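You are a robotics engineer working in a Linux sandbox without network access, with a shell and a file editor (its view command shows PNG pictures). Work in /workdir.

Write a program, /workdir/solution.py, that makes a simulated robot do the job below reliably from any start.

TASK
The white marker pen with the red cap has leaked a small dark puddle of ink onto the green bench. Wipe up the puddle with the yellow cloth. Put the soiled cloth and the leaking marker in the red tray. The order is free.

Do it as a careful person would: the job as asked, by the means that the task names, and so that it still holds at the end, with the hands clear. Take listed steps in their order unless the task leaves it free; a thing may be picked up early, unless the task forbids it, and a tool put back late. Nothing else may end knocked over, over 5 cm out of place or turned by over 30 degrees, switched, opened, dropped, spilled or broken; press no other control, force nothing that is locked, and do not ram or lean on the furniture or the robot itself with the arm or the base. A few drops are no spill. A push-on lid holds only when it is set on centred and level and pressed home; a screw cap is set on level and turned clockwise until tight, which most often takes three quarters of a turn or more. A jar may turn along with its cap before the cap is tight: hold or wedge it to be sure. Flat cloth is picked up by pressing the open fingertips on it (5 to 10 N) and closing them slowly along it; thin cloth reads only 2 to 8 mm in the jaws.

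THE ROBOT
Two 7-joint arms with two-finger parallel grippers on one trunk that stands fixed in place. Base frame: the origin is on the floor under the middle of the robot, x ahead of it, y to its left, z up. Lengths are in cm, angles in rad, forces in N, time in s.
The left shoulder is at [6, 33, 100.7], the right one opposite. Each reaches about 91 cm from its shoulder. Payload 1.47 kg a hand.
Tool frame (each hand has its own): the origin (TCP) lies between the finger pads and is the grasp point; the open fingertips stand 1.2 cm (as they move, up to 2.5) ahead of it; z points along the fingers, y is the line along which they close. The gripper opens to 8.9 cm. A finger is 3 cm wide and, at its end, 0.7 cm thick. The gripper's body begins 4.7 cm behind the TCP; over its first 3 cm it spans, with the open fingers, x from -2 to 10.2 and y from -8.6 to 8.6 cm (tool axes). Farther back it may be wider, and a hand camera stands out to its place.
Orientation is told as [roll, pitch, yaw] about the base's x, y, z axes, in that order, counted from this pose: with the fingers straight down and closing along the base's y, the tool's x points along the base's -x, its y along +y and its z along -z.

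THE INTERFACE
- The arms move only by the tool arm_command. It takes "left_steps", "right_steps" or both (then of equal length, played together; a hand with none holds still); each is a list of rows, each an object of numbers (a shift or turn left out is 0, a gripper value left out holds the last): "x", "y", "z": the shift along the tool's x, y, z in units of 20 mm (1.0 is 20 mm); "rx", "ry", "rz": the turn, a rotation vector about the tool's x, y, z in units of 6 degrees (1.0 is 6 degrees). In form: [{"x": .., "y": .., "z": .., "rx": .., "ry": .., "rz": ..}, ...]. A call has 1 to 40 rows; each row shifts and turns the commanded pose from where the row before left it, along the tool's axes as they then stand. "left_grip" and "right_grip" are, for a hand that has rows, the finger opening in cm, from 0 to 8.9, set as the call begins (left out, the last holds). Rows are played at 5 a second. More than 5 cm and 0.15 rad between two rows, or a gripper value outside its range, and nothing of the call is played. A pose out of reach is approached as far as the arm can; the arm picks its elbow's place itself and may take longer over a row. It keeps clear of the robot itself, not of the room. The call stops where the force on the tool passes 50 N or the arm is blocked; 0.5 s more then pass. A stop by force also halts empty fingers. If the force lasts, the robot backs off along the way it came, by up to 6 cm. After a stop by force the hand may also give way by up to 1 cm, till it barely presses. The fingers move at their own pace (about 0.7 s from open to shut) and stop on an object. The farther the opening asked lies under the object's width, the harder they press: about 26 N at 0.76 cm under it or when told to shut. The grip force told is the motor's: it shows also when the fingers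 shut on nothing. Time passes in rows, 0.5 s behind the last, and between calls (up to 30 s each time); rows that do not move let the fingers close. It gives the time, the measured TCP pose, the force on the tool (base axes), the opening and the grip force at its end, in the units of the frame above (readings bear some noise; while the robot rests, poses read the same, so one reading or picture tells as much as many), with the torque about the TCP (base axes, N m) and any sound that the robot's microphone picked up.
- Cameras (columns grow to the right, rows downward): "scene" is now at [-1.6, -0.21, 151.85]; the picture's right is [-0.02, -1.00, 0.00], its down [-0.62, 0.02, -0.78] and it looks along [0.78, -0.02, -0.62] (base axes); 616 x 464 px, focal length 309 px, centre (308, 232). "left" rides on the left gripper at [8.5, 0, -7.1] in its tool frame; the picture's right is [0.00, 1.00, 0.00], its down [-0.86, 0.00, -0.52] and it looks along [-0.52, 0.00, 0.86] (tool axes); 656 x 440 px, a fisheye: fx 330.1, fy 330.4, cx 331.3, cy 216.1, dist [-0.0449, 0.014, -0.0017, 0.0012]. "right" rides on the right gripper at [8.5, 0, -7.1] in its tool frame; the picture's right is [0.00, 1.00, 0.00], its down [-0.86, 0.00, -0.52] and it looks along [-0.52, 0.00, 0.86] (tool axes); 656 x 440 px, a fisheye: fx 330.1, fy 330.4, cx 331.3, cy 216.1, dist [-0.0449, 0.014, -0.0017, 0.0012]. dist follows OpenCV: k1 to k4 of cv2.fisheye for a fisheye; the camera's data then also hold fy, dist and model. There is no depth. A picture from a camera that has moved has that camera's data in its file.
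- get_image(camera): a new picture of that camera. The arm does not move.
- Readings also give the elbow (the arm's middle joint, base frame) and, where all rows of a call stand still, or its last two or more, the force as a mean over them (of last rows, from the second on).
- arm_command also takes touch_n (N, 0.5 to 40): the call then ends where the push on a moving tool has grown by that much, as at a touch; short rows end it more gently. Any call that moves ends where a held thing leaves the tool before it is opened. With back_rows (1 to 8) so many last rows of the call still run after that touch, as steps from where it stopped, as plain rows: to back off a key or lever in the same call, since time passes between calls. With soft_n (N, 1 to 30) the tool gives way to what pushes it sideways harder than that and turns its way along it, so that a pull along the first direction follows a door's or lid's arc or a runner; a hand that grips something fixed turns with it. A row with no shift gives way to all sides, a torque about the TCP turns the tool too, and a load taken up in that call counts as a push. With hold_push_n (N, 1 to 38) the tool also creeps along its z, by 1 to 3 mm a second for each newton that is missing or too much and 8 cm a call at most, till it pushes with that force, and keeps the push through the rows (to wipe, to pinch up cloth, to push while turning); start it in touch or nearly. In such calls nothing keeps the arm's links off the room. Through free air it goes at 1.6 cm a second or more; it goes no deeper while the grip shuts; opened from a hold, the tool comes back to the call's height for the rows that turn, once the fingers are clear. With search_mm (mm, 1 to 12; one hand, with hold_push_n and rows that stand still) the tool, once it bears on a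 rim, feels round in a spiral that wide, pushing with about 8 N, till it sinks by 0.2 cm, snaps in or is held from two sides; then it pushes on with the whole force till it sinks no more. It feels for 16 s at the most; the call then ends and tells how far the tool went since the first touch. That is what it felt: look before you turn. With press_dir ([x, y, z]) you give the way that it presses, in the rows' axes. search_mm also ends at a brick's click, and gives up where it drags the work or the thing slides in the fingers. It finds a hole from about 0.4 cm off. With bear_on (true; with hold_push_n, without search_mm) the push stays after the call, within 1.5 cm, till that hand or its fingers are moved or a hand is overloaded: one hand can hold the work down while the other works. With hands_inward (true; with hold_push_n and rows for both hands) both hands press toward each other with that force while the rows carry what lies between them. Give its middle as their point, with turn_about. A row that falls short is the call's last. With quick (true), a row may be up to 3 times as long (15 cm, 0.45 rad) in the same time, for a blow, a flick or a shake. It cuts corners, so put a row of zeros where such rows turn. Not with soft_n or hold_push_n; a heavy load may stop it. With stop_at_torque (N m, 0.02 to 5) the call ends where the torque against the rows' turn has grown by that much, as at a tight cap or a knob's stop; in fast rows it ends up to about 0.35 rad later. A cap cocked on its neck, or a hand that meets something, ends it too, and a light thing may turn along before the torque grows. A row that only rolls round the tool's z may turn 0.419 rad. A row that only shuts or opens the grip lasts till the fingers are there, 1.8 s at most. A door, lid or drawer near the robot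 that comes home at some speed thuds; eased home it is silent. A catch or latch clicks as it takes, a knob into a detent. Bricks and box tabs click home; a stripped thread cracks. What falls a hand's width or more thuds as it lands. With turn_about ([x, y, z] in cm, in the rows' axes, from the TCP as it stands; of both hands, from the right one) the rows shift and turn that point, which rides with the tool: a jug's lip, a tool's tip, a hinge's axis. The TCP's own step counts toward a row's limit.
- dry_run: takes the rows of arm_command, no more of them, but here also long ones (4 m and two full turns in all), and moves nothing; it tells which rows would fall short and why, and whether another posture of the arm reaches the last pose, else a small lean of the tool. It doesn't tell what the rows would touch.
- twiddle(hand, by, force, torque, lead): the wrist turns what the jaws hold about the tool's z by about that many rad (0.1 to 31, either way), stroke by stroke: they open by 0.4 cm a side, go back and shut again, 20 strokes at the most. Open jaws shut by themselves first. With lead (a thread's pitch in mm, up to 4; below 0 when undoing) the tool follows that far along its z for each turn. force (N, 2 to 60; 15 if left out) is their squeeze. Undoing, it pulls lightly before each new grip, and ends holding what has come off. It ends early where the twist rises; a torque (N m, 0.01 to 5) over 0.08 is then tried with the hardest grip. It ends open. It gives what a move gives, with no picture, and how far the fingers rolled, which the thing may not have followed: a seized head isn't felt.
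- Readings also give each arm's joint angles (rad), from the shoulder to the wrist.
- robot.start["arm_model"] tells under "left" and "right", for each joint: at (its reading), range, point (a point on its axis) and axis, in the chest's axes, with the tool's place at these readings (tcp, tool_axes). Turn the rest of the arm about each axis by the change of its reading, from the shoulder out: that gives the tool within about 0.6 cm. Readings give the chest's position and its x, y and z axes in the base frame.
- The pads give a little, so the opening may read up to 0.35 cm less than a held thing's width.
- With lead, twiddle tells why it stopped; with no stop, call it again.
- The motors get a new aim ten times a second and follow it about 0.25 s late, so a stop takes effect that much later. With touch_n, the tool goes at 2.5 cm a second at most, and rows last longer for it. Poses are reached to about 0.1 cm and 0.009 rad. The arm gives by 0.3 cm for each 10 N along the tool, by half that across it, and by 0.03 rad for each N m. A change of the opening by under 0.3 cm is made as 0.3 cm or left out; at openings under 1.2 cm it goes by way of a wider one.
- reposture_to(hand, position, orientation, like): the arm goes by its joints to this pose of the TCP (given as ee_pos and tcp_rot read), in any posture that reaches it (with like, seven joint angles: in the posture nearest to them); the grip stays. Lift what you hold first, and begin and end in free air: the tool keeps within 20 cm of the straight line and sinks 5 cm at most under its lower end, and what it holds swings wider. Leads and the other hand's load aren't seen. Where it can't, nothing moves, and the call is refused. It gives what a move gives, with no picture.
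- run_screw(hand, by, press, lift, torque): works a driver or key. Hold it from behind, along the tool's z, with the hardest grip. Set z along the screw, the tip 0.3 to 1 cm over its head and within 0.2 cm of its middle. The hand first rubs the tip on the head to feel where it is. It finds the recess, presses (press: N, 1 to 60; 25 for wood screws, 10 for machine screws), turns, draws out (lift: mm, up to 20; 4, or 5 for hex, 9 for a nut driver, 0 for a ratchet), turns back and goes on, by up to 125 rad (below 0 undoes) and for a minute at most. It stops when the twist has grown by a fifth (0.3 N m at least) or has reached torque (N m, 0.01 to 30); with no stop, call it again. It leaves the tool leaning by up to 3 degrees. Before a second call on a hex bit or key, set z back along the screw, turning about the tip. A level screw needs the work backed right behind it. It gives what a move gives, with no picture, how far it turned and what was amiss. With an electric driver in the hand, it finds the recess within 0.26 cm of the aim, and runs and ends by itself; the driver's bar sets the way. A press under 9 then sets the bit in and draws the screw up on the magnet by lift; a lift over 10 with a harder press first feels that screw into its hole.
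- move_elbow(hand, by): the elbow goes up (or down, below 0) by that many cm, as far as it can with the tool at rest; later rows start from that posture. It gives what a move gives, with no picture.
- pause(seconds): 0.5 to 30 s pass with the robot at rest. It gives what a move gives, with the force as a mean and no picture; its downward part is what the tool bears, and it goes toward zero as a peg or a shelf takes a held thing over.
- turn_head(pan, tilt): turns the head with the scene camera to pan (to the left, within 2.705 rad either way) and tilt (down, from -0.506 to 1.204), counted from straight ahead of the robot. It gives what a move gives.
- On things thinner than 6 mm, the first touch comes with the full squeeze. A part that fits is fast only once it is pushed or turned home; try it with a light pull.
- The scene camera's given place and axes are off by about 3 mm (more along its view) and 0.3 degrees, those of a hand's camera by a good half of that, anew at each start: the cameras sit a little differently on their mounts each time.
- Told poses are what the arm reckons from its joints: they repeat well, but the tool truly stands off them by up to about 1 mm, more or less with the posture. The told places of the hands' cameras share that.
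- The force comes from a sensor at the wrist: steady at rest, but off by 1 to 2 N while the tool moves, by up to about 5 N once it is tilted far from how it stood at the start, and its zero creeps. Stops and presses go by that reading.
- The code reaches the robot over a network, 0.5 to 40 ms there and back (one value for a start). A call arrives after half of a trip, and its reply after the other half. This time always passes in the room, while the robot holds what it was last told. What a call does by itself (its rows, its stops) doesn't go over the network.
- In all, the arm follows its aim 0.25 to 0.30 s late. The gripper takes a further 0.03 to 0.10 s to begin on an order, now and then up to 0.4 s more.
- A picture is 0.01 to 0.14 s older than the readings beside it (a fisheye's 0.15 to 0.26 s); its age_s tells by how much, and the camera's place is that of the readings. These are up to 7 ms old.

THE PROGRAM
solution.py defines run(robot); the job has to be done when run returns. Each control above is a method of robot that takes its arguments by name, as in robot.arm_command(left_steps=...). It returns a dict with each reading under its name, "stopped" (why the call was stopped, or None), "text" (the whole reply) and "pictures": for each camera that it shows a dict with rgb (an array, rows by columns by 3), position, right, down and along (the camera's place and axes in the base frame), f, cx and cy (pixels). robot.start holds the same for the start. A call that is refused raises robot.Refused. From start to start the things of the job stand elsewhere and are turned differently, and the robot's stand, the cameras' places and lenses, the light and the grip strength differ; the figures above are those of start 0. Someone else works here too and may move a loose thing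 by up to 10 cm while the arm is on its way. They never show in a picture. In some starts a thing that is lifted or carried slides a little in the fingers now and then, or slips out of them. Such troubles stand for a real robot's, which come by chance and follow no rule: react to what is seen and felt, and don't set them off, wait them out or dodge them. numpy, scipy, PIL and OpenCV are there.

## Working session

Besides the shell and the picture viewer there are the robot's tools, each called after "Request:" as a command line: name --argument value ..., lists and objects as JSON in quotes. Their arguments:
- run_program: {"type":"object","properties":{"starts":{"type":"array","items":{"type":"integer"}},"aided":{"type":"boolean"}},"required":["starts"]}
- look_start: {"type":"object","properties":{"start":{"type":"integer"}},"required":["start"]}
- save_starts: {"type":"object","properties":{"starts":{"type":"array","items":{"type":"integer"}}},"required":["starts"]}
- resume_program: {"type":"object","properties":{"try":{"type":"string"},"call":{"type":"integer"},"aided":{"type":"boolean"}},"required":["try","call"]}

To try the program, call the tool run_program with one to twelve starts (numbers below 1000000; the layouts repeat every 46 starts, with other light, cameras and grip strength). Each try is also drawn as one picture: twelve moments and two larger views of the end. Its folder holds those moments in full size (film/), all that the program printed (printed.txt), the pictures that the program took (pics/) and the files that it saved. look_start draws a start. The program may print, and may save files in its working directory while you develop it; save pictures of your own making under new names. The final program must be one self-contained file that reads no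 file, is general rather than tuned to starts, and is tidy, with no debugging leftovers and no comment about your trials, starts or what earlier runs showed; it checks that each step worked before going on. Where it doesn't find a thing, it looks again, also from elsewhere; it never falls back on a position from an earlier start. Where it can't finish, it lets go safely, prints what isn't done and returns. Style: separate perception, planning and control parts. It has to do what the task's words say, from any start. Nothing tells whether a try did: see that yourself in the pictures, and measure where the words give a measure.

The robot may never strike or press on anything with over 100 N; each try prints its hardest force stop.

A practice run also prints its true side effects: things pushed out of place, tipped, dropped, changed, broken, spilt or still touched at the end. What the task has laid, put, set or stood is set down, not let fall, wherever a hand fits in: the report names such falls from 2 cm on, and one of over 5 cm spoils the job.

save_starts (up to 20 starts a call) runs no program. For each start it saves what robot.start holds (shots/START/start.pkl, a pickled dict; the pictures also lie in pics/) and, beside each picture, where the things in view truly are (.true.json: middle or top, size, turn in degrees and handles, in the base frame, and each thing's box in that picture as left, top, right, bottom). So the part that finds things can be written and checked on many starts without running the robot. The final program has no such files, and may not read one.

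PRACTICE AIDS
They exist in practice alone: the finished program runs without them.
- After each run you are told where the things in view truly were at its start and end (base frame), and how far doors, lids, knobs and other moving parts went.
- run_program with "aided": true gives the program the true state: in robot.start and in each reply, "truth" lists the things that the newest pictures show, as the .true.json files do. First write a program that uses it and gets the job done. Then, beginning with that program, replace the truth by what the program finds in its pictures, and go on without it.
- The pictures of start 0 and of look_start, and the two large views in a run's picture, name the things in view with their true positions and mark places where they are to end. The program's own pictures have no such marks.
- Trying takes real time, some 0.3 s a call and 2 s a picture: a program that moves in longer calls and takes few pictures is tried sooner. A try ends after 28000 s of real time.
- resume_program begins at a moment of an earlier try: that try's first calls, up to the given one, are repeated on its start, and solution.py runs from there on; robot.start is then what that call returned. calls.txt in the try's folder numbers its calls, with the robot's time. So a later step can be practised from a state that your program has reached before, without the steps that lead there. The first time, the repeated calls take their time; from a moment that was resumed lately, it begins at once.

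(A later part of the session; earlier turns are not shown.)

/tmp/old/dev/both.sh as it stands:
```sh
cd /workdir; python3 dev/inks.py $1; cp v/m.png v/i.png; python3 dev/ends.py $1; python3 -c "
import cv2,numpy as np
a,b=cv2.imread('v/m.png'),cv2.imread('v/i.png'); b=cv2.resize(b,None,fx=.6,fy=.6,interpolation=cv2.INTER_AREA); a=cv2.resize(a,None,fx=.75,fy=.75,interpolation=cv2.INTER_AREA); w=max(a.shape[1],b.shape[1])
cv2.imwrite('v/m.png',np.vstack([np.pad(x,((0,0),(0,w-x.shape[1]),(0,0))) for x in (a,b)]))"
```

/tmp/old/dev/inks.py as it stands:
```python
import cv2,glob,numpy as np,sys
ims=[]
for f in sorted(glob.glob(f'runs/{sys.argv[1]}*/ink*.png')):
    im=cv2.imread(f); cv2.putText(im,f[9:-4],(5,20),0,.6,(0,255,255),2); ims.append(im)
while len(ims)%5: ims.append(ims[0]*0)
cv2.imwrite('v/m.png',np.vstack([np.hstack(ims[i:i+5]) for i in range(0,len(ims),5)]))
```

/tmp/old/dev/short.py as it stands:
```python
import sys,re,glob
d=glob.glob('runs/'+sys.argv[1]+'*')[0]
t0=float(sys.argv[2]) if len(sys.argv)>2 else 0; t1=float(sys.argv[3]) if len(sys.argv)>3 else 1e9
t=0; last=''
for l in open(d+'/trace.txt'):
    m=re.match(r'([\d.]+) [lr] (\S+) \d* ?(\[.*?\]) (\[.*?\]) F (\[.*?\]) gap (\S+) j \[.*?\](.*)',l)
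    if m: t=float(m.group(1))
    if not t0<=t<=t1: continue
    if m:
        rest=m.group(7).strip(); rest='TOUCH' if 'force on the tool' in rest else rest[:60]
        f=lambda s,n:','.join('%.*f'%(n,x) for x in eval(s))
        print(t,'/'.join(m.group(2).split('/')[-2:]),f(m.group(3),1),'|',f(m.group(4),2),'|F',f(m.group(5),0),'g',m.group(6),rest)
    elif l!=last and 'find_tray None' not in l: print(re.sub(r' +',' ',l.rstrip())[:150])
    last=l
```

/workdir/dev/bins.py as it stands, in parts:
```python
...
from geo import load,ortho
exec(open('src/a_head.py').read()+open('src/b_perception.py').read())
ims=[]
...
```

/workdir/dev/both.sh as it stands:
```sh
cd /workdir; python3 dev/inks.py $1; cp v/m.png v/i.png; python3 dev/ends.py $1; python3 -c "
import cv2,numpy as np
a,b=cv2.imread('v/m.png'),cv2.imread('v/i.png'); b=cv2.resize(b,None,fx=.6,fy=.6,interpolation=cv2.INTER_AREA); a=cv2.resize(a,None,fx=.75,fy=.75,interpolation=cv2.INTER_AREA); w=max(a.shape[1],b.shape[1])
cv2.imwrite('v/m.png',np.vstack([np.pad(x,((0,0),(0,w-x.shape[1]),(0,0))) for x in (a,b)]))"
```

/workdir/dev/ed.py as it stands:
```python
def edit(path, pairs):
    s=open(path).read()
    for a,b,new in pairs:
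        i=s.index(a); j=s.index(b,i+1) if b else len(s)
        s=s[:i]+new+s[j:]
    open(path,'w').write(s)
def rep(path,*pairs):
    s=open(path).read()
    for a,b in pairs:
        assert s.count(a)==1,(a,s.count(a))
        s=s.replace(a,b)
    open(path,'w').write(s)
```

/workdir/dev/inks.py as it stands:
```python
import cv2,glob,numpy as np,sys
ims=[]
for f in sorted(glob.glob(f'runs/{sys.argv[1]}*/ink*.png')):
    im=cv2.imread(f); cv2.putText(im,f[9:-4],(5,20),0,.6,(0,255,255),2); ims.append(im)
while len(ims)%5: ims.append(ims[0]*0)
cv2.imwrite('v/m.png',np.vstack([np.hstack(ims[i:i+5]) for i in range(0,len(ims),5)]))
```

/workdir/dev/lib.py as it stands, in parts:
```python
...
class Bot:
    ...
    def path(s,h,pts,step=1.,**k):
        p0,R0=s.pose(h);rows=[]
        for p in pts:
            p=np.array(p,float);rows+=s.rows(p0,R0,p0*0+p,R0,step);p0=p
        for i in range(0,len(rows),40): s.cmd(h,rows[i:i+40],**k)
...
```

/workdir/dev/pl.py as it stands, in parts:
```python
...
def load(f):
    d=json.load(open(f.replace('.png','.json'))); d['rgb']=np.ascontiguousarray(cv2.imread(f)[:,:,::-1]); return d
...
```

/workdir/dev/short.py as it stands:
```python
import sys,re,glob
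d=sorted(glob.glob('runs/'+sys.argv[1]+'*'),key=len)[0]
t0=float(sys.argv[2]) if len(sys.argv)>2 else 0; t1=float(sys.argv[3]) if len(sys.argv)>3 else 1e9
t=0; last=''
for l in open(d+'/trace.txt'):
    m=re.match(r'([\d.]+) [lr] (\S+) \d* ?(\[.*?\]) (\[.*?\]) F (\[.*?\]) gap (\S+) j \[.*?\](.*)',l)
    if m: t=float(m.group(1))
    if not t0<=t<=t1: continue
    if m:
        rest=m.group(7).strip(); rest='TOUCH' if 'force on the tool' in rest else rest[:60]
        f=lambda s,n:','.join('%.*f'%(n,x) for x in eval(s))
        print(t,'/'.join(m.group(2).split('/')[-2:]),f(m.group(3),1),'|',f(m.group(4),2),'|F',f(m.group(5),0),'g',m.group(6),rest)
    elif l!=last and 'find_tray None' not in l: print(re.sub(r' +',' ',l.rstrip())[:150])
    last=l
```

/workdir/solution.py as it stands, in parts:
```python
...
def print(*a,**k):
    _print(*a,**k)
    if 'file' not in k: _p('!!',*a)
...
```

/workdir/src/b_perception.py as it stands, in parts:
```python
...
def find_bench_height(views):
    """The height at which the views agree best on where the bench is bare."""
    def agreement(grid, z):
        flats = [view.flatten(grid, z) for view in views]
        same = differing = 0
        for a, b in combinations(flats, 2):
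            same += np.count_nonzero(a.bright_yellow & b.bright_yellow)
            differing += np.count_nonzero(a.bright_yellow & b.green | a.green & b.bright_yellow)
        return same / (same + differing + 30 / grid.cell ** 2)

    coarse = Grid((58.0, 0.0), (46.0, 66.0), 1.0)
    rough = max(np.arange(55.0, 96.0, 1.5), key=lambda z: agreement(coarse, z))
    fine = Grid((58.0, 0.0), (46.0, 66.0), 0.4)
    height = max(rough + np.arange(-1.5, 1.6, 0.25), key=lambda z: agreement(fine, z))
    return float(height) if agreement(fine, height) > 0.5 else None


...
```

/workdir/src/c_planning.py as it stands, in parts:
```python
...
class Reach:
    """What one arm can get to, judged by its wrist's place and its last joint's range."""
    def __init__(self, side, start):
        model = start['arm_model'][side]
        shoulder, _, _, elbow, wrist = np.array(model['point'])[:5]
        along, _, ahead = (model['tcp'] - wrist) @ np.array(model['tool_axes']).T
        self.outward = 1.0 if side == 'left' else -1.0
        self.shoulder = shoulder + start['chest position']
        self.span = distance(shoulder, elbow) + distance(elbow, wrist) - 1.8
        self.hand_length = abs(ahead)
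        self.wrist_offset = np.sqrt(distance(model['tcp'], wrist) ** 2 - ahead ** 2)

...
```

Request:
run_program --starts '[989,1389,1044,1438,1439,1440,1441,1442,1443,1444,1445,1446]'

```text
start 989: the program ran to its end; ended at 184 s after 102 calls; force stops 0; side effects: none; picture: runs/044_start989/film.png
truly, at the start (base frame, cm): cleaning cloth middle [66.8, 24.8, 76.1], its own corners [[56.7, 32.8, 76.1], [58.7, 15.2, 76.1], [76.3, 17.0, 76.1], [74.4, 34.6, 76.1]], 100% lying open; reject tray middle [80.0, -12.0, 78.7], turned 0.0 degrees; marker pen middle [70.2, -24.1, 76.9], turned 2.0 degrees
truly, at the end (base frame, cm): 
done

start 1389: the program ran to its end; ended at 138 s after 79 calls; force stops 0; side effects: none; picture: runs/044_start1389/film.png
truly, at the start (base frame, cm): cleaning cloth middle [56.8, 19.8, 76.1], its own corners [[46.7, 27.8, 76.1], [48.7, 10.2, 76.1], [66.3, 12.0, 76.1], [64.4, 29.6, 76.1]], 100% lying open; reject tray middle [70.0, -17.0, 78.7], turned 0.0 degrees; marker pen middle [52.0, -32.0, 76.9], turned -20.0 degrees; lamp bracket middle [57.2, -45.6, 84.6], turned 112.0 degrees; lamp bracket middle [58.2, -48.1, 90.0], turned 85.0 degrees; lamp bracket middle [55.4, -49.9, 89.6], turned 83.0 degrees; lamp bracket middle [59.6, -45.7, 87.4], turned -99.0 degrees; lamp bracket middle [55.6, -46.2, 83.1], turned -26.0 degrees; lamp bracket middle [55.5, -48.9, 84.1], turned -45.0 degrees; lamp bracket middle [60.8, -46.9, 84.1], turned 6.0 degrees; lamp bracket middle [62.5, -44.6, 81.4], turned 176.0 degrees; lamp bracket middle [67.6, -43.4, 87.5], turned -123.0 degrees; lamp bracket middle [56.5, -53.4, 86.0], turned -24.0 degrees; lamp bracket middle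 [58.3, -46.5, 79.9], turned 26.0 degrees; lamp bracket middle [55.4, -53.8, 85.3], turned -117.0 degrees; lamp bracket middle [57.1, -48.1, 77.8], turned -88.0 degrees
truly, at the end (base frame, cm): 
done

start 1044: the program ran to its end; ended at 140 s after 78 calls; force stops 0; side effects: none; picture: runs/044_start1044/film.png
truly, at the start (base frame, cm): cleaning cloth middle [31.8, 29.8, 76.1], its own corners [[21.7, 37.8, 76.1], [23.7, 20.2, 76.1], [41.3, 22.0, 76.1], [39.4, 39.6, 76.1]], 100% lying open; reject tray middle [45.0, -7.0, 78.7], turned 0.0 degrees; marker pen middle [36.4, -24.0, 76.9], turned -4.0 degrees; lamp bracket middle [43.9, -35.8, 88.7], turned -76.0 degrees; lamp bracket middle [42.6, -33.4, 87.5], turned -123.0 degrees; lamp bracket middle [34.6, -35.7, 87.4], turned -99.0 degrees; lamp bracket middle [33.2, -38.1, 90.0], turned 85.0 degrees; lamp bracket middle [32.2, -35.6, 84.6], turned 112.0 degrees; lamp bracket middle [42.8, -35.8, 84.3], turned -1.0 degrees; lamp bracket middle [43.8, -39.6, 86.5], turned -162.0 degrees; lamp bracket middle [44.7, -39.2, 84.7], turned 172.0 degrees; lamp bracket middle [35.8, -36.9, 84.1], turned 6.0 degrees; lamp bracket middle [50.7, -36.2, 86.6], turned -56.0 degrees; lamp bracket middle [41.2, -38.8, 86.2], turned -70.0 degrees; lamp bracket middle [50.6, -32.1, 80.8], turned 18.0 degrees; lamp bracket middle [37.5, -34.6, 81.4], turned 176.0 degrees
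truly, at the end (base frame, cm): 
truly, parts that move: belt power switch turns from 0 (shut) to 90 (open) degrees: 0 at the start, 0 to 0 on the way, 0 at the end; belt start button slides from 0 (shut) to 4 (open) mm: -0 at the start, -0 to -0 on the way, -0 at the end; belt stop button slides from 0 (shut) to 4 (open) mm: -0 at the start, -0 to -0 on the way, -0 at the end; belt speed dial turns from -45 (shut) to 45 (open) degrees: 0 at the start, 0 to 0 on the way, 0 at the end
done

start 1438: the program ran to its end; ended at 136 s after 77 calls; force stops 0; side effects: none; picture: runs/044_start1438/film.png
truly, at the start (base frame, cm): 
truly, at the end (base frame, cm): 
done

start 1439: the program ran to its end; ended at 141 s after 79 calls; force stops 0; side effects: none; picture: runs/044_start1439/film.png
truly, at the start (base frame, cm): cleaning cloth middle [56.8, 24.8, 76.1], its own corners [[46.7, 32.8, 76.1], [48.7, 15.2, 76.1], [66.3, 17.0, 76.1], [64.4, 34.6, 76.1]], 100% lying open; reject tray middle [70.0, -12.0, 78.7], turned 0.0 degrees; marker pen middle [52.0, -27.8, 76.9], turned 146.0 degrees; lamp bracket middle [58.2, -43.1, 90.0], turned 85.0 degrees; lamp bracket middle [57.2, -40.6, 84.6], turned 112.0 degrees; lamp bracket middle [55.4, -44.9, 89.6], turned 83.0 degrees; lamp bracket middle [59.6, -40.7, 87.4], turned -99.0 degrees; lamp bracket middle [55.6, -41.2, 83.1], turned -26.0 degrees; lamp bracket middle [55.5, -43.9, 84.1], turned -45.0 degrees; lamp bracket middle [60.8, -41.9, 84.1], turned 6.0 degrees; lamp bracket middle [67.6, -38.4, 87.5], turned -123.0 degrees; lamp bracket middle [56.5, -48.4, 86.0], turned -24.0 degrees; lamp bracket middle [62.5, -39.6, 81.4], turned 176.0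 degrees; lamp bracket middle [58.3, -41.5, 79.9], turned 26.0 degrees; lamp bracket middle [55.4, -48.8, 85.3], turned -117.0 degrees; lamp bracket middle [64.3, -42.5, 84.7], turned -33.0 degrees
truly, at the end (base frame, cm): 
done

start 1440: the program ran to its end; ended at 177 s after 91 calls; force stops 0; side effects: none; picture: runs/044_start1440/film.png
truly, at the start (base frame, cm): 
truly, at the end (base frame, cm): 
done

start 1441: the program ran to its end; ended at 145 s after 77 calls; force stops 0; side effects: none; picture: runs/044_start1441/film.png
truly, at the start (base frame, cm): cleaning cloth middle [66.8, 19.8, 76.1], its own corners [[56.7, 27.8, 76.1], [58.7, 10.2, 76.1], [76.3, 12.0, 76.1], [74.4, 29.6, 76.1]], 100% lying open; reject tray middle [80.0, -17.0, 78.7], turned 0.0 degrees; marker pen middle [60.4, -29.6, 76.9], turned 71.0 degrees; lamp bracket middle [67.2, -45.6, 84.6], turned 112.0 degrees; lamp bracket middle [65.4, -49.9, 89.6], turned 83.0 degrees; lamp bracket middle [68.2, -48.1, 90.0], turned 85.0 degrees; lamp bracket middle [65.6, -46.2, 83.1], turned -26.0 degrees; lamp bracket middle [69.6, -45.7, 87.4], turned -99.0 degrees; lamp bracket middle [65.5, -48.9, 84.1], turned -45.0 degrees; lamp bracket middle [70.8, -46.9, 84.1], turned 6.0 degrees; lamp bracket middle [66.5, -53.4, 86.0], turned -24.0 degrees
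truly, at the end (base frame, cm): 
done

start 1442: the program ran to its end; ended at 138 s after 77 calls; force stops 0; side effects: none; picture: runs/044_start1442/film.png
truly, at the start (base frame, cm): cleaning cloth middle [66.8, 19.8, 76.1], its own corners [[56.7, 27.8, 76.1], [58.7, 10.2, 76.1], [76.3, 12.0, 76.1], [74.4, 29.6, 76.1]], 100% lying open; reject tray middle [80.0, -17.0, 78.7], turned 0.0 degrees; marker pen middle [65.4, -30.9, 76.9], turned 79.0 degrees; lamp bracket middle [67.2, -45.6, 84.6], turned 112.0 degrees; lamp bracket middle [65.4, -49.9, 89.6], turned 83.0 degrees; lamp bracket middle [68.2, -48.1, 90.0], turned 85.0 degrees; lamp bracket middle [65.6, -46.2, 83.1], turned -26.0 degrees; lamp bracket middle [65.5, -48.9, 84.1], turned -45.0 degrees; lamp bracket middle [69.6, -45.7, 87.4], turned -99.0 degrees; lamp bracket middle [70.8, -46.9, 84.1], turned 6.0 degrees; lamp bracket middle [66.5, -53.4, 86.0], turned -24.0 degrees; lamp bracket middle [65.4, -53.8, 85.3], turned -117.0 degrees; lamp bracket middle [68.3, -46.5, 79.9], turned 26.0 degrees
truly, at the end (base frame, cm): 
done

start 1443: the program ran to its end; ended at 152 s after 80 calls; force stops 0; side effects: none; picture: runs/044_start1443/film.png
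truly, at the start (base frame, cm): cleaning cloth middle [61.8, 14.8, 76.1], its own corners [[51.7, 22.8, 76.1], [53.7, 5.2, 76.1], [71.3, 7.0, 76.1], [69.4, 24.6, 76.1]], 100% lying open; reject tray middle [75.0, -22.0, 78.7], turned 0.0 degrees; marker pen middle [55.6, -26.3, 76.9], turned -170.0 degrees; lamp bracket middle [63.2, -53.1, 90.0], turned 85.0 degrees; lamp bracket middle [64.6, -50.7, 87.4], turned -99.0 degrees; lamp bracket middle [62.3, -50.6, 84.6], turned 112.0 degrees; lamp bracket middle [60.4, -54.9, 89.6], turned 83.0 degrees; lamp bracket middle [60.6, -51.2, 83.1], turned -26.0 degrees; lamp bracket middle [65.8, -51.9, 84.1], turned 6.0 degrees; lamp bracket middle [60.6, -53.9, 84.1], turned -45.0 degrees; lamp bracket middle [72.6, -48.4, 87.5], turned -123.0 degrees; lamp bracket middle [67.5, -49.6, 81.4], turned 176.0 degrees; lamp bracket middle [61.5, -58.3, 86.0], turned -24.0 degrees; lamp bracket middle [73.9, -50.7, 88.7], turned -76.0 degrees; lamp bracket middle [63.3, -51.5, 79.9], turned 26.0 degrees; lamp bracket middle [69.3, -52.4, 84.7], turned -33.0 degrees
truly, at the end (base frame, cm): 
done

start 1444: the program ran to its end; ended at 164 s after 88 calls; force stops 0; side effects: none; picture: runs/044_start1444/film.png
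truly, at the start (base frame, cm): cleaning cloth middle [61.8, 24.8, 76.1], its own corners [[51.7, 32.8, 76.1], [53.7, 15.2, 76.1], [71.3, 17.0, 76.1], [69.4, 34.6, 76.1]], 100% lying open; reject tray middle [75.0, -12.0, 78.7], turned 0.0 degrees; marker pen middle [62.9, -30.1, 76.9], turned 19.0 degrees; lamp bracket middle [62.2, -40.6, 84.6], turned 112.0 degrees; lamp bracket middle [63.2, -43.1, 90.0], turned 85.0 degrees; lamp bracket middle [60.4, -44.9, 89.6], turned 83.0 degrees; lamp bracket middle [64.6, -40.7, 87.4], turned -99.0 degrees; lamp bracket middle [60.6, -41.2, 83.1], turned -26.0 degrees; lamp bracket middle [60.5, -43.9, 84.1], turned -45.0 degrees; lamp bracket middle [65.8, -41.9, 84.1], turned 6.0 degrees; lamp bracket middle [61.5, -48.4, 86.0], turned -24.0 degrees; lamp bracket middle [67.5, -39.6, 81.4], turned 176.0 degrees; lamp bracket middle [60.4, -48.8, 85.3], turned -117.0 degrees; lamp bracket middle [63.3, -41.5, 79.9], turned 26.0 degrees; lamp bracket middle [72.6, -38.4, 87.5], turned -123.0 degrees; lamp bracket middle [62.1, -43.1, 77.8], turned -88.0 degrees
truly, at the end (base frame, cm): 
stow_marker: the right hand missed the marker
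done

start 1445: the program ran to its end; ended at 165 s after 96 calls; force stops 0; side effects: none; picture: runs/044_start1445/film.png
truly, at the start (base frame, cm): cleaning cloth middle [61.8, 14.8, 76.1], its own corners [[51.7, 22.8, 76.1], [53.7, 5.2, 76.1], [71.3, 7.0, 76.1], [69.4, 24.6, 76.1]], 100% lying open; reject tray middle [75.0, -22.0, 78.7], turned 0.0 degrees; marker pen middle [62.5, -35.8, 76.9], turned -9.0 degrees; lamp bracket middle [62.2, -50.6, 84.6], turned 112.0 degrees; lamp bracket middle [60.4, -54.9, 89.6], turned 83.0 degrees; lamp bracket middle [63.2, -53.1, 90.0], turned 85.0 degrees; lamp bracket middle [64.6, -50.7, 87.4], turned -99.0 degrees; thumb screw middle [64.8, -4.5, 76.8], turned -10.0 degrees; lamp bracket middle [60.6, -51.2, 83.1], turned -26.0 degrees; lamp bracket middle [60.5, -53.9, 84.1], turned -45.0 degrees; thumb screw middle [67.2, -0.8, 76.8], turned 170.0 degrees; thumb screw middle [67.8, -6.0, 76.8], turned 60.0 degrees; lamp bracket middle [65.8, -51.9, 84.1], turned 6.0 degrees; lamp bracket middle [61.5, -58.4, 86.0], turned -24.0 degrees
truly, at the end (base frame, cm): 
done

start 1446: the program ran to its end; ended at 140 s after 77 calls; force stops 0; side effects: none; picture: runs/044_start1446/film.png
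truly, at the start (base frame, cm): cleaning cloth middle [66.8, 14.8, 76.1], its own corners [[56.7, 22.8, 76.1], [58.7, 5.2, 76.1], [76.3, 7.0, 76.1], [74.4, 24.6, 76.1]], 100% lying open; reject tray middle [80.0, -22.0, 78.7], turned 0.0 degrees; marker pen middle [60.2, -23.5, 76.9], turned -180.0 degrees
truly, at the end (base frame, cm): 
done
```

```bash
cd /workdir; cp -r src keep/src_v5d; bash dev/both.sh 044; for s in 1440; do echo == $s; python3 dev/short.py 044_start$s 15 200 | grep -v "travel/move\|pick_up_cloth" | uniq | cut -c1-130; done
```

```text
== 1440
16.9 touch/feel 54.0,-10.4,78.5 | 0.00,0.00,-0.06 |F -1,0,1 g 2.95 TOUCH
17.9 touch/feel 54.0,-10.5,78.5 | 0.00,0.00,-0.06 |F 0,-0,0 g 3.0 TOUCH
 > find_marker [ 52.2 -19.5] -64.1
 > find_cloth [59.32 19.82] area 134.438
 > find_cloth [56.97 24.63] area 325.312
 > find_cloth [56.65 24.31] area 339.688
 > find_cloth [57.66 24.82] area 362.375
 > find_tray [ 70.37 -12.1 ] 0.0
 > find_marker [ 51.76 -26.27] -66.0
 > find_tray [ 70.37 -12.1 ] 0.0
 > find_marker [ 51.76 -26.27] -66.0
 > find_tray [ 70.37 -12.1 ] 0.0
 > plan_marker_grasp [ 51.76 -26.27 78.48] yaw -66 lean [0. 0.] stroke None
 > find_marker [ 51.97 -25.74] -66.0
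 > find_tray [ 70.37 -12.1 ] 0.0
28.8 come_down/move 52.1,-26.1,86.5 | 0.00,0.01,-1.15 |F 0,0,0 g 3.05 
32.3 come_down/feel 52.1,-26.1,79.4 | -0.01,-0.00,-1.15 |F -0,-0,0 g 3.05 
34.1 come_down/feel 52.1,-26.1,78.5 | -0.01,-0.00,-1.15 |F -0,-1,1 g 3.0 TOUCH
35.2 come_down/feel 52.1,-26.1,78.5 | 0.00,0.00,-1.15 |F 0,0,0 g 3.0 TOUCH
36.6 close_on_marker/set_opening 52.1,-26.1,78.5 | 0.00,0.00,-1.15 |F -0,-1,1 g 1.63 
 > find_marker_shift -0.25
 > plan_dragging None
 > plan_drawing_out [ 52.11 -26.09 78.82] yaw -66 lean [0. 0.]
37.4 lift_marker/feel 52.1,-26.1,78.7 | 0.00,0.00,-1.15 |F -0,-0,-0 g 1.63 
41.2 lift_marker/feel 52.1,-26.2,86.3 | 0.00,0.00,-1.15 |F -0,0,-0 g 1.63 
 > plan_marker_placing [ 70.99 -14.67 79.39] yaw 0 lean [ 0. -16.]
 > plan_low_route [array([ 52.1, -26.2, 86.6]), array([ 70. , -12.9, 86.5])]
44.2 lay_marker_in_tray/move 70.1,-12.9,86.6 | -0.28,-0.01,0.00 |F -1,-1,1 g 1.63 
 > find_marker_shift -0.25
 > find_tray [ 70.37 -12.1 ] 0.0
48.7 lay_marker_in_tray/feel 70.9,-14.7,79.2 | -0.28,0.00,-0.01 |F -1,-1,0 g 1.63 
49.9 release/set_opening 71.0,-14.7,79.3 | -0.28,0.00,-0.01 |F 1,-1,2 g 3.05 
50.8 lay_marker_in_tray/release 71.0,-14.6,79.3 | -0.28,0.00,-0.01 |F 1,-1,3 g 3.05 
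52.5 lay_marker_in_tray/move 70.9,-11.9,88.9 | -0.28,0.00,-0.01 |F -1,-1,0 g 3.05 
 > find_tray [ 70.37 -12.1 ] 0.0
 > find_marker [ 68.78 -14.84] 179.0
 > find_puddle [53.89 -3.26] area 11.438
 > find_puddle [53.71 -3.4 ] area 11.562
 > find_cloth [57.14 24.43] area 332.750
 > plan_pinch [56.75 24. 78.76] yaw -132 lean [ 9. 10.]
 > find_cloth [56.8 25.06] area 340.312
88.1 dangle/move 56.7,23.5,97.8 | -0.02,0.36,-2.31 |F 0,0,-1 g 0.19 
 > plan_run_up [ 52.37 -16.34 78.48] yaw -186 lean [0. 0.]
92.6 dangle/move 52.3,-16.3,98.7 | -0.00,0.00,3.04 |F 0,0,0 g 0.24 
 > find_tray [ 70.37 -12.1 ] 0.0
95.3 land_cloth/move 52.4,-16.4,86.0 | 0.00,-0.00,3.04 |F -0,-0,0 g 0.24 
99.1 land_cloth/feel 52.5,-16.2,79.4 | 0.00,-0.00,3.04 |F -0,-0,2 g 0.24 TOUCH
100.2 land_cloth/feel 52.5,-16.2,79.4 | 0.00,-0.00,3.04 |F 0,0,2 g 0.24 
101.3 land_cloth/feel 52.5,-16.3,79.2 | 0.00,0.00,3.04 |F -0,-0,2 g 0.24 TOUCH
102.5 land_cloth/feel 52.4,-16.3,79.2 | 0.00,0.00,3.04 |F 1,0,2 g 0.24 
103.5 land_cloth/feel 52.5,-16.3,79.1 | 0.00,0.00,3.04 |F 0,0,2 g 0.24 TOUCH
104.7 land_cloth/feel 52.5,-16.3,79.1 | 0.00,0.00,3.04 |F 0,0,2 g 0.24 
106.0 wipe/slide 52.4,-16.3,79.0 | -0.00,0.00,3.04 |F -0,-0,6 g 0.24 
114.5 wipe/slide 55.1,-2.4,78.7 | 0.01,0.00,3.04 |F -1,-4,5 g 0.24 
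123.1 wipe/slide 54.3,-3.6,78.8 | -0.00,0.00,3.04 |F 1,2,4 g 0.24 
124.4 wipe/slide 53.4,-7.2,78.8 | -0.00,0.01,3.04 |F 1,3,6 g 0.24 
126.6 dangle/move 53.4,-7.4,98.2 | 0.01,-0.00,3.04 |F 0,0,-0 g 0.24 
128.1 dangle/move 52.4,-16.3,98.7 | 0.00,-0.00,3.04 |F 0,-0,-0 g 0.24 
 > find_ink [53.72 -0.65] area 0.224
130.0 land_cloth/move 52.5,-16.4,86.0 | 0.00,0.00,3.04 |F -0,-0,0 g 0.24 
134.0 land_cloth/feel 52.3,-16.2,78.9 | -0.01,-0.00,3.03 |F -0,-0,2 g 0.24 TOUCH
135.2 land_cloth/feel 52.3,-16.3,78.9 | -0.01,0.00,3.03 |F -0,-0,2 g 0.24 
136.2 land_cloth/feel 52.3,-16.3,78.8 | -0.01,0.00,3.03 |F -0,-0,2 g 0.24 TOUCH
137.3 land_cloth/feel 52.3,-16.3,78.8 | -0.01,-0.00,3.03 |F -0,-0,2 g 0.24 
138.6 wipe/slide 52.3,-16.3,78.8 | -0.01,-0.00,3.03 |F -2,-1,6 g 0.24 
147.2 wipe/slide 54.9,-2.2,78.7 | 0.00,-0.00,3.03 |F -2,-5,8 g 0.24 
155.7 wipe/slide 55.5,-0.2,78.7 | 0.00,0.00,3.03 |F -0,-5,6 g 0.24 
157.7 wipe/slide 53.5,-4.3,78.8 | -0.01,0.01,3.04 |F 1,2,6 g 0.24 
159.9 dangle/move 53.4,-4.4,98.1 | 0.01,0.01,3.04 |F 0,-0,0 g 0.24 
161.5 dangle/move 52.4,-16.3,98.6 | 0.00,-0.00,3.04 |F -0,0,-0 g 0.24 
 > find_ink None area 0.000
 > plan_cloth_placing [ 70.77 -11.41 80.78] yaw -180 lean [0. 0.]
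163.7 dangle/move 70.7,-11.6,98.7 | -0.03,0.08,3.14 |F 0,0,-0 g 0.24 
 > find_tray [ 70.37 -12.1 ] 0.0
166.7 lay_cloth_in_tray/move 70.8,-11.4,85.9 | -0.01,0.00,3.14 |F 0,-0,0 g 0.24 
169.5 lay_cloth_in_tray/feel 70.6,-11.4,80.7 | -0.00,-0.01,3.14 |F -0,-0,0 g 0.24 
170.8 release/set_opening 70.6,-11.4,80.7 | 0.01,-0.00,3.14 |F -0,-0,0 g 4.97 
171.7 lay_cloth_in_tray/release 70.6,-11.4,80.7 | 0.01,-0.00,3.14 |F -0,-0,0 g 4.97 
174.1 lay_cloth_in_tray/move 70.7,-11.3,92.6 | 0.01,-0.00,3.14 |F -0,-0,0 g 4.97 
 > find_tray [ 70.37 -12.1 ] 0.0
 > find_cloth [ 71.02 -11.41] area 90.188
 > find_cloth [ 72.15 -11.62] area 62.438
 > find_marker [ 67.79 -15.78] 179.9
!! done
```

View /workdir/v/m.png

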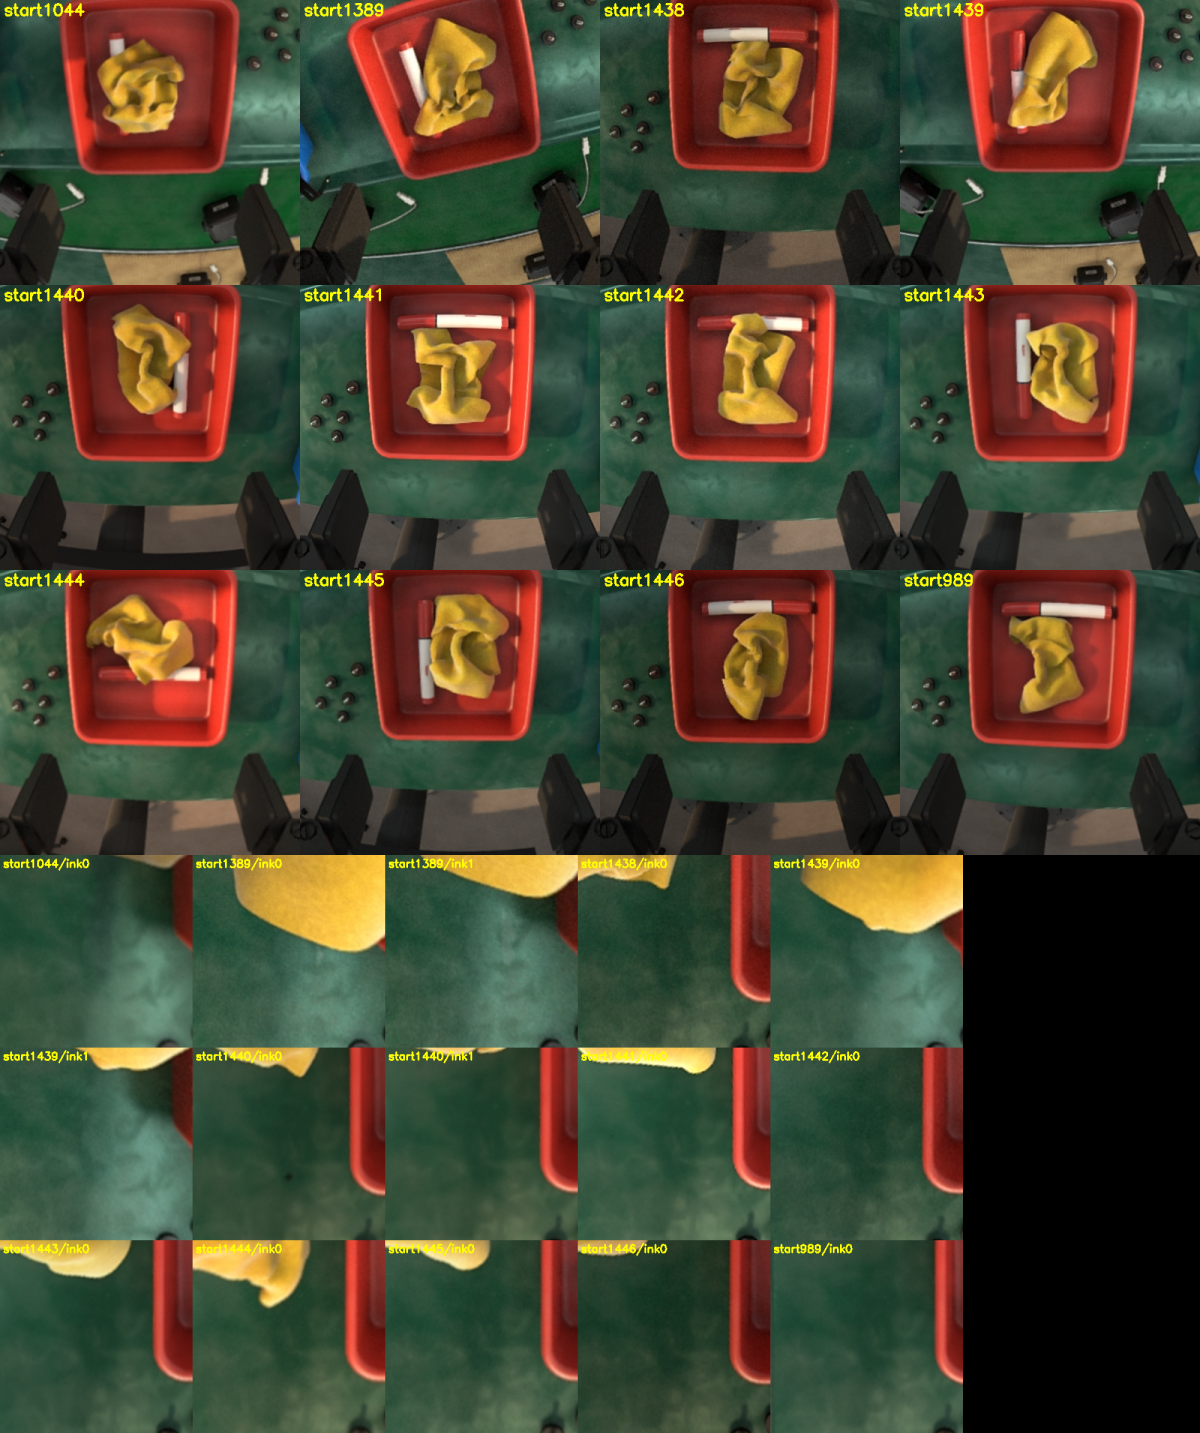

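```bash
cd /workdir; dev/build.sh; cat dev/build.sh; wc solution.py; awk 'length>120{print FILENAME": "FNR}' solution.py; python3 -m pyflakes solution.py 2>&1 | head; python3 - <<'E'
import ast,re,collections
src=open('solution.py').read(); t=ast.parse(src)
words=collections.Counter(re.findall(r'[A-Za-z_]\w*',src))
for n in ast.walk(t):
    if isinstance(n,(ast.FunctionDef,ast.ClassDef)) and words[n.name]<2: print('unused def',n.name)
    if isinstance(n,ast.FunctionDef):
        names=collections.Counter(x.id for x in ast.walk(n) if isinstance(x,ast.Name) and isinstance(x.ctx,ast.Load))
        for a in n.args.args:
            if a.arg not in names and a.arg not in('self','cls'): print('unused arg',n.name,a.arg)
        for x in ast.walk(n):
            if isinstance(x,ast.Name) and isinstance(x.ctx,ast.Store) and x.id not in names and x.id!='_': print('unused var',n.name,x.id)
        if n.end_lineno-n.lineno>32: print('long',n.name,n.end_lineno-n.lineno)
for n in t.body:
    if isinstance(n,ast.Assign):
        for x in ast.walk(n):
            if isinstance(x,ast.Name) and isinstance(x.ctx,ast.Store) and words[x.id]<2: print('unused const',x.id)
loads={x.attr for x in ast.walk(t) if isinstance(x,ast.Attribute) and isinstance(x.ctx,ast.Load)}
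for x in ast.walk(t):
    if isinstance(x,ast.Attribute) and isinstance(x.ctx,ast.Store) and x.attr not in loads: print('unused attr',x.attr)
E
grep -n "#" solution.py; grep -n "open(\|truth\|import os\|imwrite\|print(" solution.py
```

```text
built
#!/bin/bash
cd /workdir; cat src/[a-e]_*.py "$@" > solution.py; python3 -m py_compile solution.py && echo built
 1581  7784 72012 solution.py
python3.13: No module named pyflakes
unused def __post_init__
unused var __init__ along
45:# ---------------------------------------------------------------- perception
401:# ------------------------------------------------------------------ planning
844:# ------------------------------------------------------------------- control
1005:# ----------------------------------------------------------------------- job
1037:    # Getting about and looking
1133:    # Survey
1212:    # The tray
1232:    # The marker
1369:    # The cloth
1519:    # Recovery and the whole
1542:            print(f'while setting the {name} down: {setback}')
1556:                print(f'{step.__name__}: {setback}')
1576:            print(f'stopped: {setback}')
1577:        print('not done: ' + ', '.join(sorted(self.to_do)) if self.to_do else 'done')
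```

```bash
cd /workdir; python3 - <<'E'
import sys; sys.path.insert(0,'dev')
from ed import *
rep('src/c_planning.py',("        along, _, ahead = (model['tcp'] - wrist) @ np.array(model['tool_axes']).T\n","        ahead = (model['tcp'] - wrist) @ model['tool_axes'][2]\n"))
rep('src/b_perception.py',("The height at which the views agree best on where the bench is bare.","The height at which the views agree best on the outline of the flat cloth."))
E
dev/build.sh; cp -r src keep/src_v5e; cp solution.py keep/solution_v5e.py; python3 - <<'E'
import pickle,importlib.util,sys
sys.path.insert(0,'/workdir'); import solution
st=pickle.load(open('/workdir/shots/0/start.pkl','rb'))
for s in('left','right'):
    r=solution.Reach(s,st); print(r.hand_length,r.wrist_offset,r.span)
    m=st['arm_model'][s]; import numpy as np
    print((m['tcp']-np.array(m['point'])[4])@np.array(m['tool_axes']).T)
E
tail -5 solution.py; cat dev/inks.py dev/ends.py
```

```text
built
24.677857000000003 7.60809922960729 63.07937207424209
[-5.889371 -4.816659 24.677857]
24.680484000000003 7.598197781431061 63.08171256576949
[-5.619318  5.114457 24.680484]
        print('not done: ' + ', '.join(sorted(self.to_do)) if self.to_do else 'done')


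def run(robot):
    Job(robot).run()
import cv2,glob,numpy as np,sys
ims=[]
for f in sorted(glob.glob(f'runs/{sys.argv[1]}*/ink*.png')):
    im=cv2.imread(f); cv2.putText(im,f[9:-4],(5,20),0,.6,(0,255,255),2); ims.append(im)
while len(ims)%5: ims.append(ims[0]*0)
cv2.imwrite('v/m.png',np.vstack([np.hstack(ims[i:i+5]) for i in range(0,len(ims),5)]))
import cv2,glob,numpy as np,sys
ims=[]
for d in sorted(glob.glob(f'runs/{sys.argv[1]}_*')):
    f=sorted(glob.glob(d+'/pics/*.png'))[-1]
    im=cv2.imread(f)[:440,:656]; c=np.zeros((440,656,3),np.uint8); c[:im.shape[0],:im.shape[1]]=im
    c=c[20:400,128:528].copy(); cv2.putText(c,d[9:],(5,20),0,.7,(0,255,255),2); ims.append(c)
while len(ims)%4: ims.append(ims[0]*0)
cv2.imwrite('v/m.png',np.vstack([np.hstack(ims[i:i+4]) for i in range(0,len(ims),4)]))
```

Request:
run_program --starts '[1447,1448]'

```text
start 1447: the program ran to its end; ended at 143 s after 77 calls; force stops 0; side effects: none; picture: runs/045_start1447/film.png
truly, at the start (base frame, cm): cleaning cloth middle [61.8, 19.8, 76.1], its own corners [[51.7, 27.8, 76.1], [53.7, 10.2, 76.1], [71.3, 12.0, 76.1], [69.4, 29.6, 76.1]], 100% lying open; reject tray middle [75.0, -17.0, 78.7], turned 0.0 degrees; marker pen middle [55.6, -19.8, 76.9], turned -171.0 degrees
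truly, at the end (base frame, cm): 
done

start 1448: the program ran to its end; ended at 168 s after 95 calls; force stops 0; side effects: none; picture: runs/045_start1448/film.png
truly, at the start (base frame, cm): cleaning cloth middle [61.8, 19.8, 76.1], its own corners [[51.7, 27.8, 76.1], [53.7, 10.2, 76.1], [71.3, 12.0, 76.1], [69.4, 29.6, 76.1]], 100% lying open; reject tray middle [75.0, -17.0, 78.7], turned 0.0 degrees; marker pen middle [63.5, -34.4, 76.9], turned 8.0 degrees; lamp bracket middle [63.2, -48.1, 90.0], turned 85.0 degrees; lamp bracket middle [64.6, -45.7, 87.4], turned -99.0 degrees; lamp bracket middle [62.2, -45.6, 84.6], turned 112.0 degrees; lamp bracket middle [60.4, -49.9, 89.6], turned 83.0 degrees; lamp bracket middle [60.6, -46.2, 83.1], turned -26.0 degrees; lamp bracket middle [60.5, -48.9, 84.1], turned -45.0 degrees; lamp bracket middle [65.8, -46.9, 84.1], turned 6.0 degrees; lamp bracket middle [72.6, -43.4, 87.5], turned -123.0 degrees; lamp bracket middle [61.5, -53.4, 86.0], turned -24.0 degrees; lamp bracket middle [67.5, -44.6, 81.4], turned 176.0 degrees; lamp bracket middle [73.9, -45.8, 88.7], turned -76.0 degrees; lamp bracket middle [69.3, -47.5, 84.7], turned -33.0 degrees; lamp bracket middle [63.3, -46.5, 79.9], turned 26.0 degrees
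truly, at the end (base frame, cm): 
done
```

Request:
run_program --starts '[34,35,36,37,38,39,40,41,42,43,44,45]'

```text
start 34: the program ran to its end; ended at 144 s after 77 calls; force stops 0; side effects: none; picture: runs/046_start34/film.png
truly, at the start (base frame, cm): 
truly, at the end (base frame, cm): 
done

start 35: the program ran to its end; ended at 141 s after 77 calls; force stops 0; side effects: none; picture: runs/046_start35/film.png
truly, at the start (base frame, cm): 
truly, at the end (base frame, cm): 
done

start 36: the program ran to its end; ended at 142 s after 77 calls; force stops 0; side effects: none; picture: runs/046_start36/film.png
truly, at the start (base frame, cm): 
truly, at the end (base frame, cm): 
done

start 37: the program ran to its end; ended at 171 s after 97 calls; force stops 0; side effects: none; picture: runs/046_start37/film.png
truly, at the start (base frame, cm): cleaning cloth middle [61.8, 19.8, 76.1], its own corners [[51.7, 27.8, 76.1], [53.7, 10.2, 76.1], [71.3, 12.0, 76.1], [69.4, 29.6, 76.1]], 100% lying open; reject tray middle [75.0, -17.0, 78.7], turned 0.0 degrees; marker pen middle [59.3, -25.7, 76.9], turned -91.0 degrees; thumb screw middle [64.8, 0.5, 76.8], turned -10.0 degrees; thumb screw middle [67.2, 4.2, 76.8], turned 170.0 degrees
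truly, at the end (base frame, cm): cleaning cloth middle [75.0, -26.0, 78.1], its own corners [[70.9, -21.7, 78.1], [70.9, -28.8, 76.5], [73.4, -31.0, 76.8], [81.2, -20.2, 76.5]], 38% lying open; reject tray middle [74.2, -25.4, 78.7], turned 2.0 degrees; marker pen middle [71.4, -25.8, 77.3], turned -88.0 degrees; lamp bracket middle [73.9, -45.8, 88.7], turned -76.0 degrees; lamp bracket middle [72.6, -43.4, 87.5], turned -123.0 degrees; lamp bracket middle [64.6, -45.7, 87.4], turned -99.0 degrees; lamp bracket middle [80.6, -42.1, 80.8], turned 18.0 degrees; lamp bracket middle [72.8, -45.8, 84.3], turned -1.0 degrees; lamp bracket middle [63.2, -48.1, 90.0], turned 85.0 degrees; lamp bracket middle [62.2, -45.6, 84.6], turned 112.0 degrees; lamp bracket middle [67.5, -44.6, 81.4], turned 176.0 degrees; lamp bracket middle [80.7, -46.2, 86.6], turned -56.0 degrees; lamp bracket middle [74.7, -49.2, 84.7], turned 172.0 degrees; lamp bracket middle [73.8, -49.6, 86.5], turned -162.0 degrees; lamp bracket middle [65.8, -46.9, 84.1], turned 6.0 degrees; lamp bracket middle [71.2, -48.8, 86.2], turned -70.0 degrees
stow_marker: the hand met something on its way to the marker
stow_marker: the tray stood too near the marker
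done

start 38: the program ran to its end; ended at 140 s after 77 calls; force stops 0; side effects: none; picture: runs/046_start38/film.png
truly, at the start (base frame, cm): cleaning cloth middle [56.8, 24.8, 76.1], its own corners [[46.7, 32.8, 76.1], [48.7, 15.2, 76.1], [66.3, 17.0, 76.1], [64.4, 34.6, 76.1]], 100% lying open; reject tray middle [70.0, -12.0, 78.7], turned 0.0 degrees; marker pen middle [51.9, -19.3, 76.9], turned 78.0 degrees; lamp bracket middle [58.2, -43.1, 90.0], turned 85.0 degrees; lamp bracket middle [57.2, -40.6, 84.6], turned 112.0 degrees; lamp bracket middle [59.6, -40.7, 87.4], turned -99.0 degrees; lamp bracket middle [55.4, -44.9, 89.6], turned 83.0 degrees; thumb screw middle [62.2, 9.2, 76.8], turned 170.0 degrees; lamp bracket middle [55.6, -41.2, 83.1], turned -26.0 degrees; thumb screw middle [59.8, 5.5, 76.8], turned -10.0 degrees; lamp bracket middle [55.5, -43.9, 84.1], turned -45.0 degrees; belt speed dial middle [63.6, 44.8, 82.9], turned to 0.0 degrees (shut -45.0, open 45.0); lamp bracket middle [60.8, -41.9, 84.1], turned 6.0 degrees; lamp bracket middle [67.6, -38.4, 87.5], turned -123.0 degrees; thumb screw middle [62.8, 4.0, 76.8], turned 60.0 degrees; lamp bracket middle [62.5, -39.6, 81.4], turned 176.0 degrees
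truly, at the end (base frame, cm): 
truly, parts that move: belt speed dial turns from -45 (shut) to 45 (open) degrees: 0 at the start, 0 to 0 on the way, 0 at the end
done

start 39: the program ran to its end; ended at 142 s after 78 calls; force stops 0; side effects: none; picture: runs/046_start39/film.png
truly, at the start (base frame, cm): 
truly, at the end (base frame, cm): 
done

start 40: the program ran to its end; ended at 137 s after 77 calls; force stops 0; side effects: none; picture: runs/046_start40/film.png
truly, at the start (base frame, cm): 
truly, at the end (base frame, cm): 
done

start 41: the program ran to its end; ended at 143 s after 78 calls; force stops 0; side effects: none; picture: runs/046_start41/film.png
truly, at the start (base frame, cm): cleaning cloth middle [61.8, 19.8, 76.1], its own corners [[51.7, 27.8, 76.1], [53.7, 10.2, 76.1], [71.3, 12.0, 76.1], [69.4, 29.6, 76.1]], 100% lying open; reject tray middle [75.0, -17.0, 78.7], turned 0.0 degrees; marker pen middle [55.1, -32.4, 76.9], turned 10.0 degrees; lamp bracket middle [62.2, -45.6, 84.6], turned 112.0 degrees; lamp bracket middle [60.4, -49.9, 89.6], turned 83.0 degrees; lamp bracket middle [63.2, -48.1, 90.0], turned 85.0 degrees; lamp bracket middle [64.6, -45.7, 87.4], turned -99.0 degrees; lamp bracket middle [60.6, -46.2, 83.1], turned -26.0 degrees; lamp bracket middle [60.5, -48.9, 84.1], turned -45.0 degrees; lamp bracket middle [65.8, -46.9, 84.1], turned 6.0 degrees; lamp bracket middle [61.5, -53.4, 86.0], turned -24.0 degrees; lamp bracket middle [60.4, -53.8, 85.3], turned -117.0 degrees; lamp bracket middle [63.3, -46.5, 79.9], turned 26.0 degrees; lamp bracket middle [67.5, -44.6, 81.4], turned 176.0 degrees; lamp bracket middle [72.6, -43.4, 87.5],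 turned -123.0 degrees; lamp bracket middle [62.1, -48.1, 77.8], turned -88.0 degrees
truly, at the end (base frame, cm): 
done

start 42: the program ran to its end; ended at 182 s after 105 calls; force stops 0; side effects: none; picture: runs/046_start42/film.png
truly, at the start (base frame, cm): cleaning cloth middle [66.8, 24.8, 76.1], its own corners [[56.7, 32.8, 76.1], [58.7, 15.2, 76.1], [76.3, 17.0, 76.1], [74.4, 34.6, 76.1]], 100% lying open; reject tray middle [80.0, -12.0, 78.7], turned 0.0 degrees; marker pen middle [60.9, -23.8, 76.9], turned -166.0 degrees
truly, at the end (base frame, cm): 
stow_marker: the right hand missed the marker
done

start 43: the program ran to its end; ended at 141 s after 78 calls; force stops 0; side effects: none; picture: runs/046_start43/film.png
truly, at the start (base frame, cm): 
truly, at the end (base frame, cm): 
done

start 44: the program ran to its end; ended at 139 s after 77 calls; force stops 0; side effects: none; picture: runs/046_start44/film.png
truly, at the start (base frame, cm): cleaning cloth middle [66.8, 19.8, 76.1], its own corners [[56.7, 27.8, 76.1], [58.7, 10.2, 76.1], [76.3, 12.0, 76.1], [74.4, 29.6, 76.1]], 100% lying open; reject tray middle [80.0, -17.0, 78.7], turned 0.0 degrees; marker pen middle [65.2, -23.5, 76.9], turned -91.0 degrees; lamp bracket middle [65.4, -49.9, 89.6], turned 83.0 degrees; lamp bracket middle [68.2, -48.1, 90.0], turned 85.0 degrees; lamp bracket middle [67.2, -45.6, 84.6], turned 112.0 degrees; lamp bracket middle [69.6, -45.7, 87.4], turned -99.0 degrees; lamp bracket middle [65.6, -46.2, 83.1], turned -26.0 degrees; lamp bracket middle [65.5, -48.9, 84.1], turned -45.0 degrees
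truly, at the end (base frame, cm): 
done

start 45: the program ran to its end; ended at 135 s after 77 calls; force stops 0; side effects: none; picture: runs/046_start45/film.png
truly, at the start (base frame, cm): 
truly, at the end (base frame, cm): 
done
```

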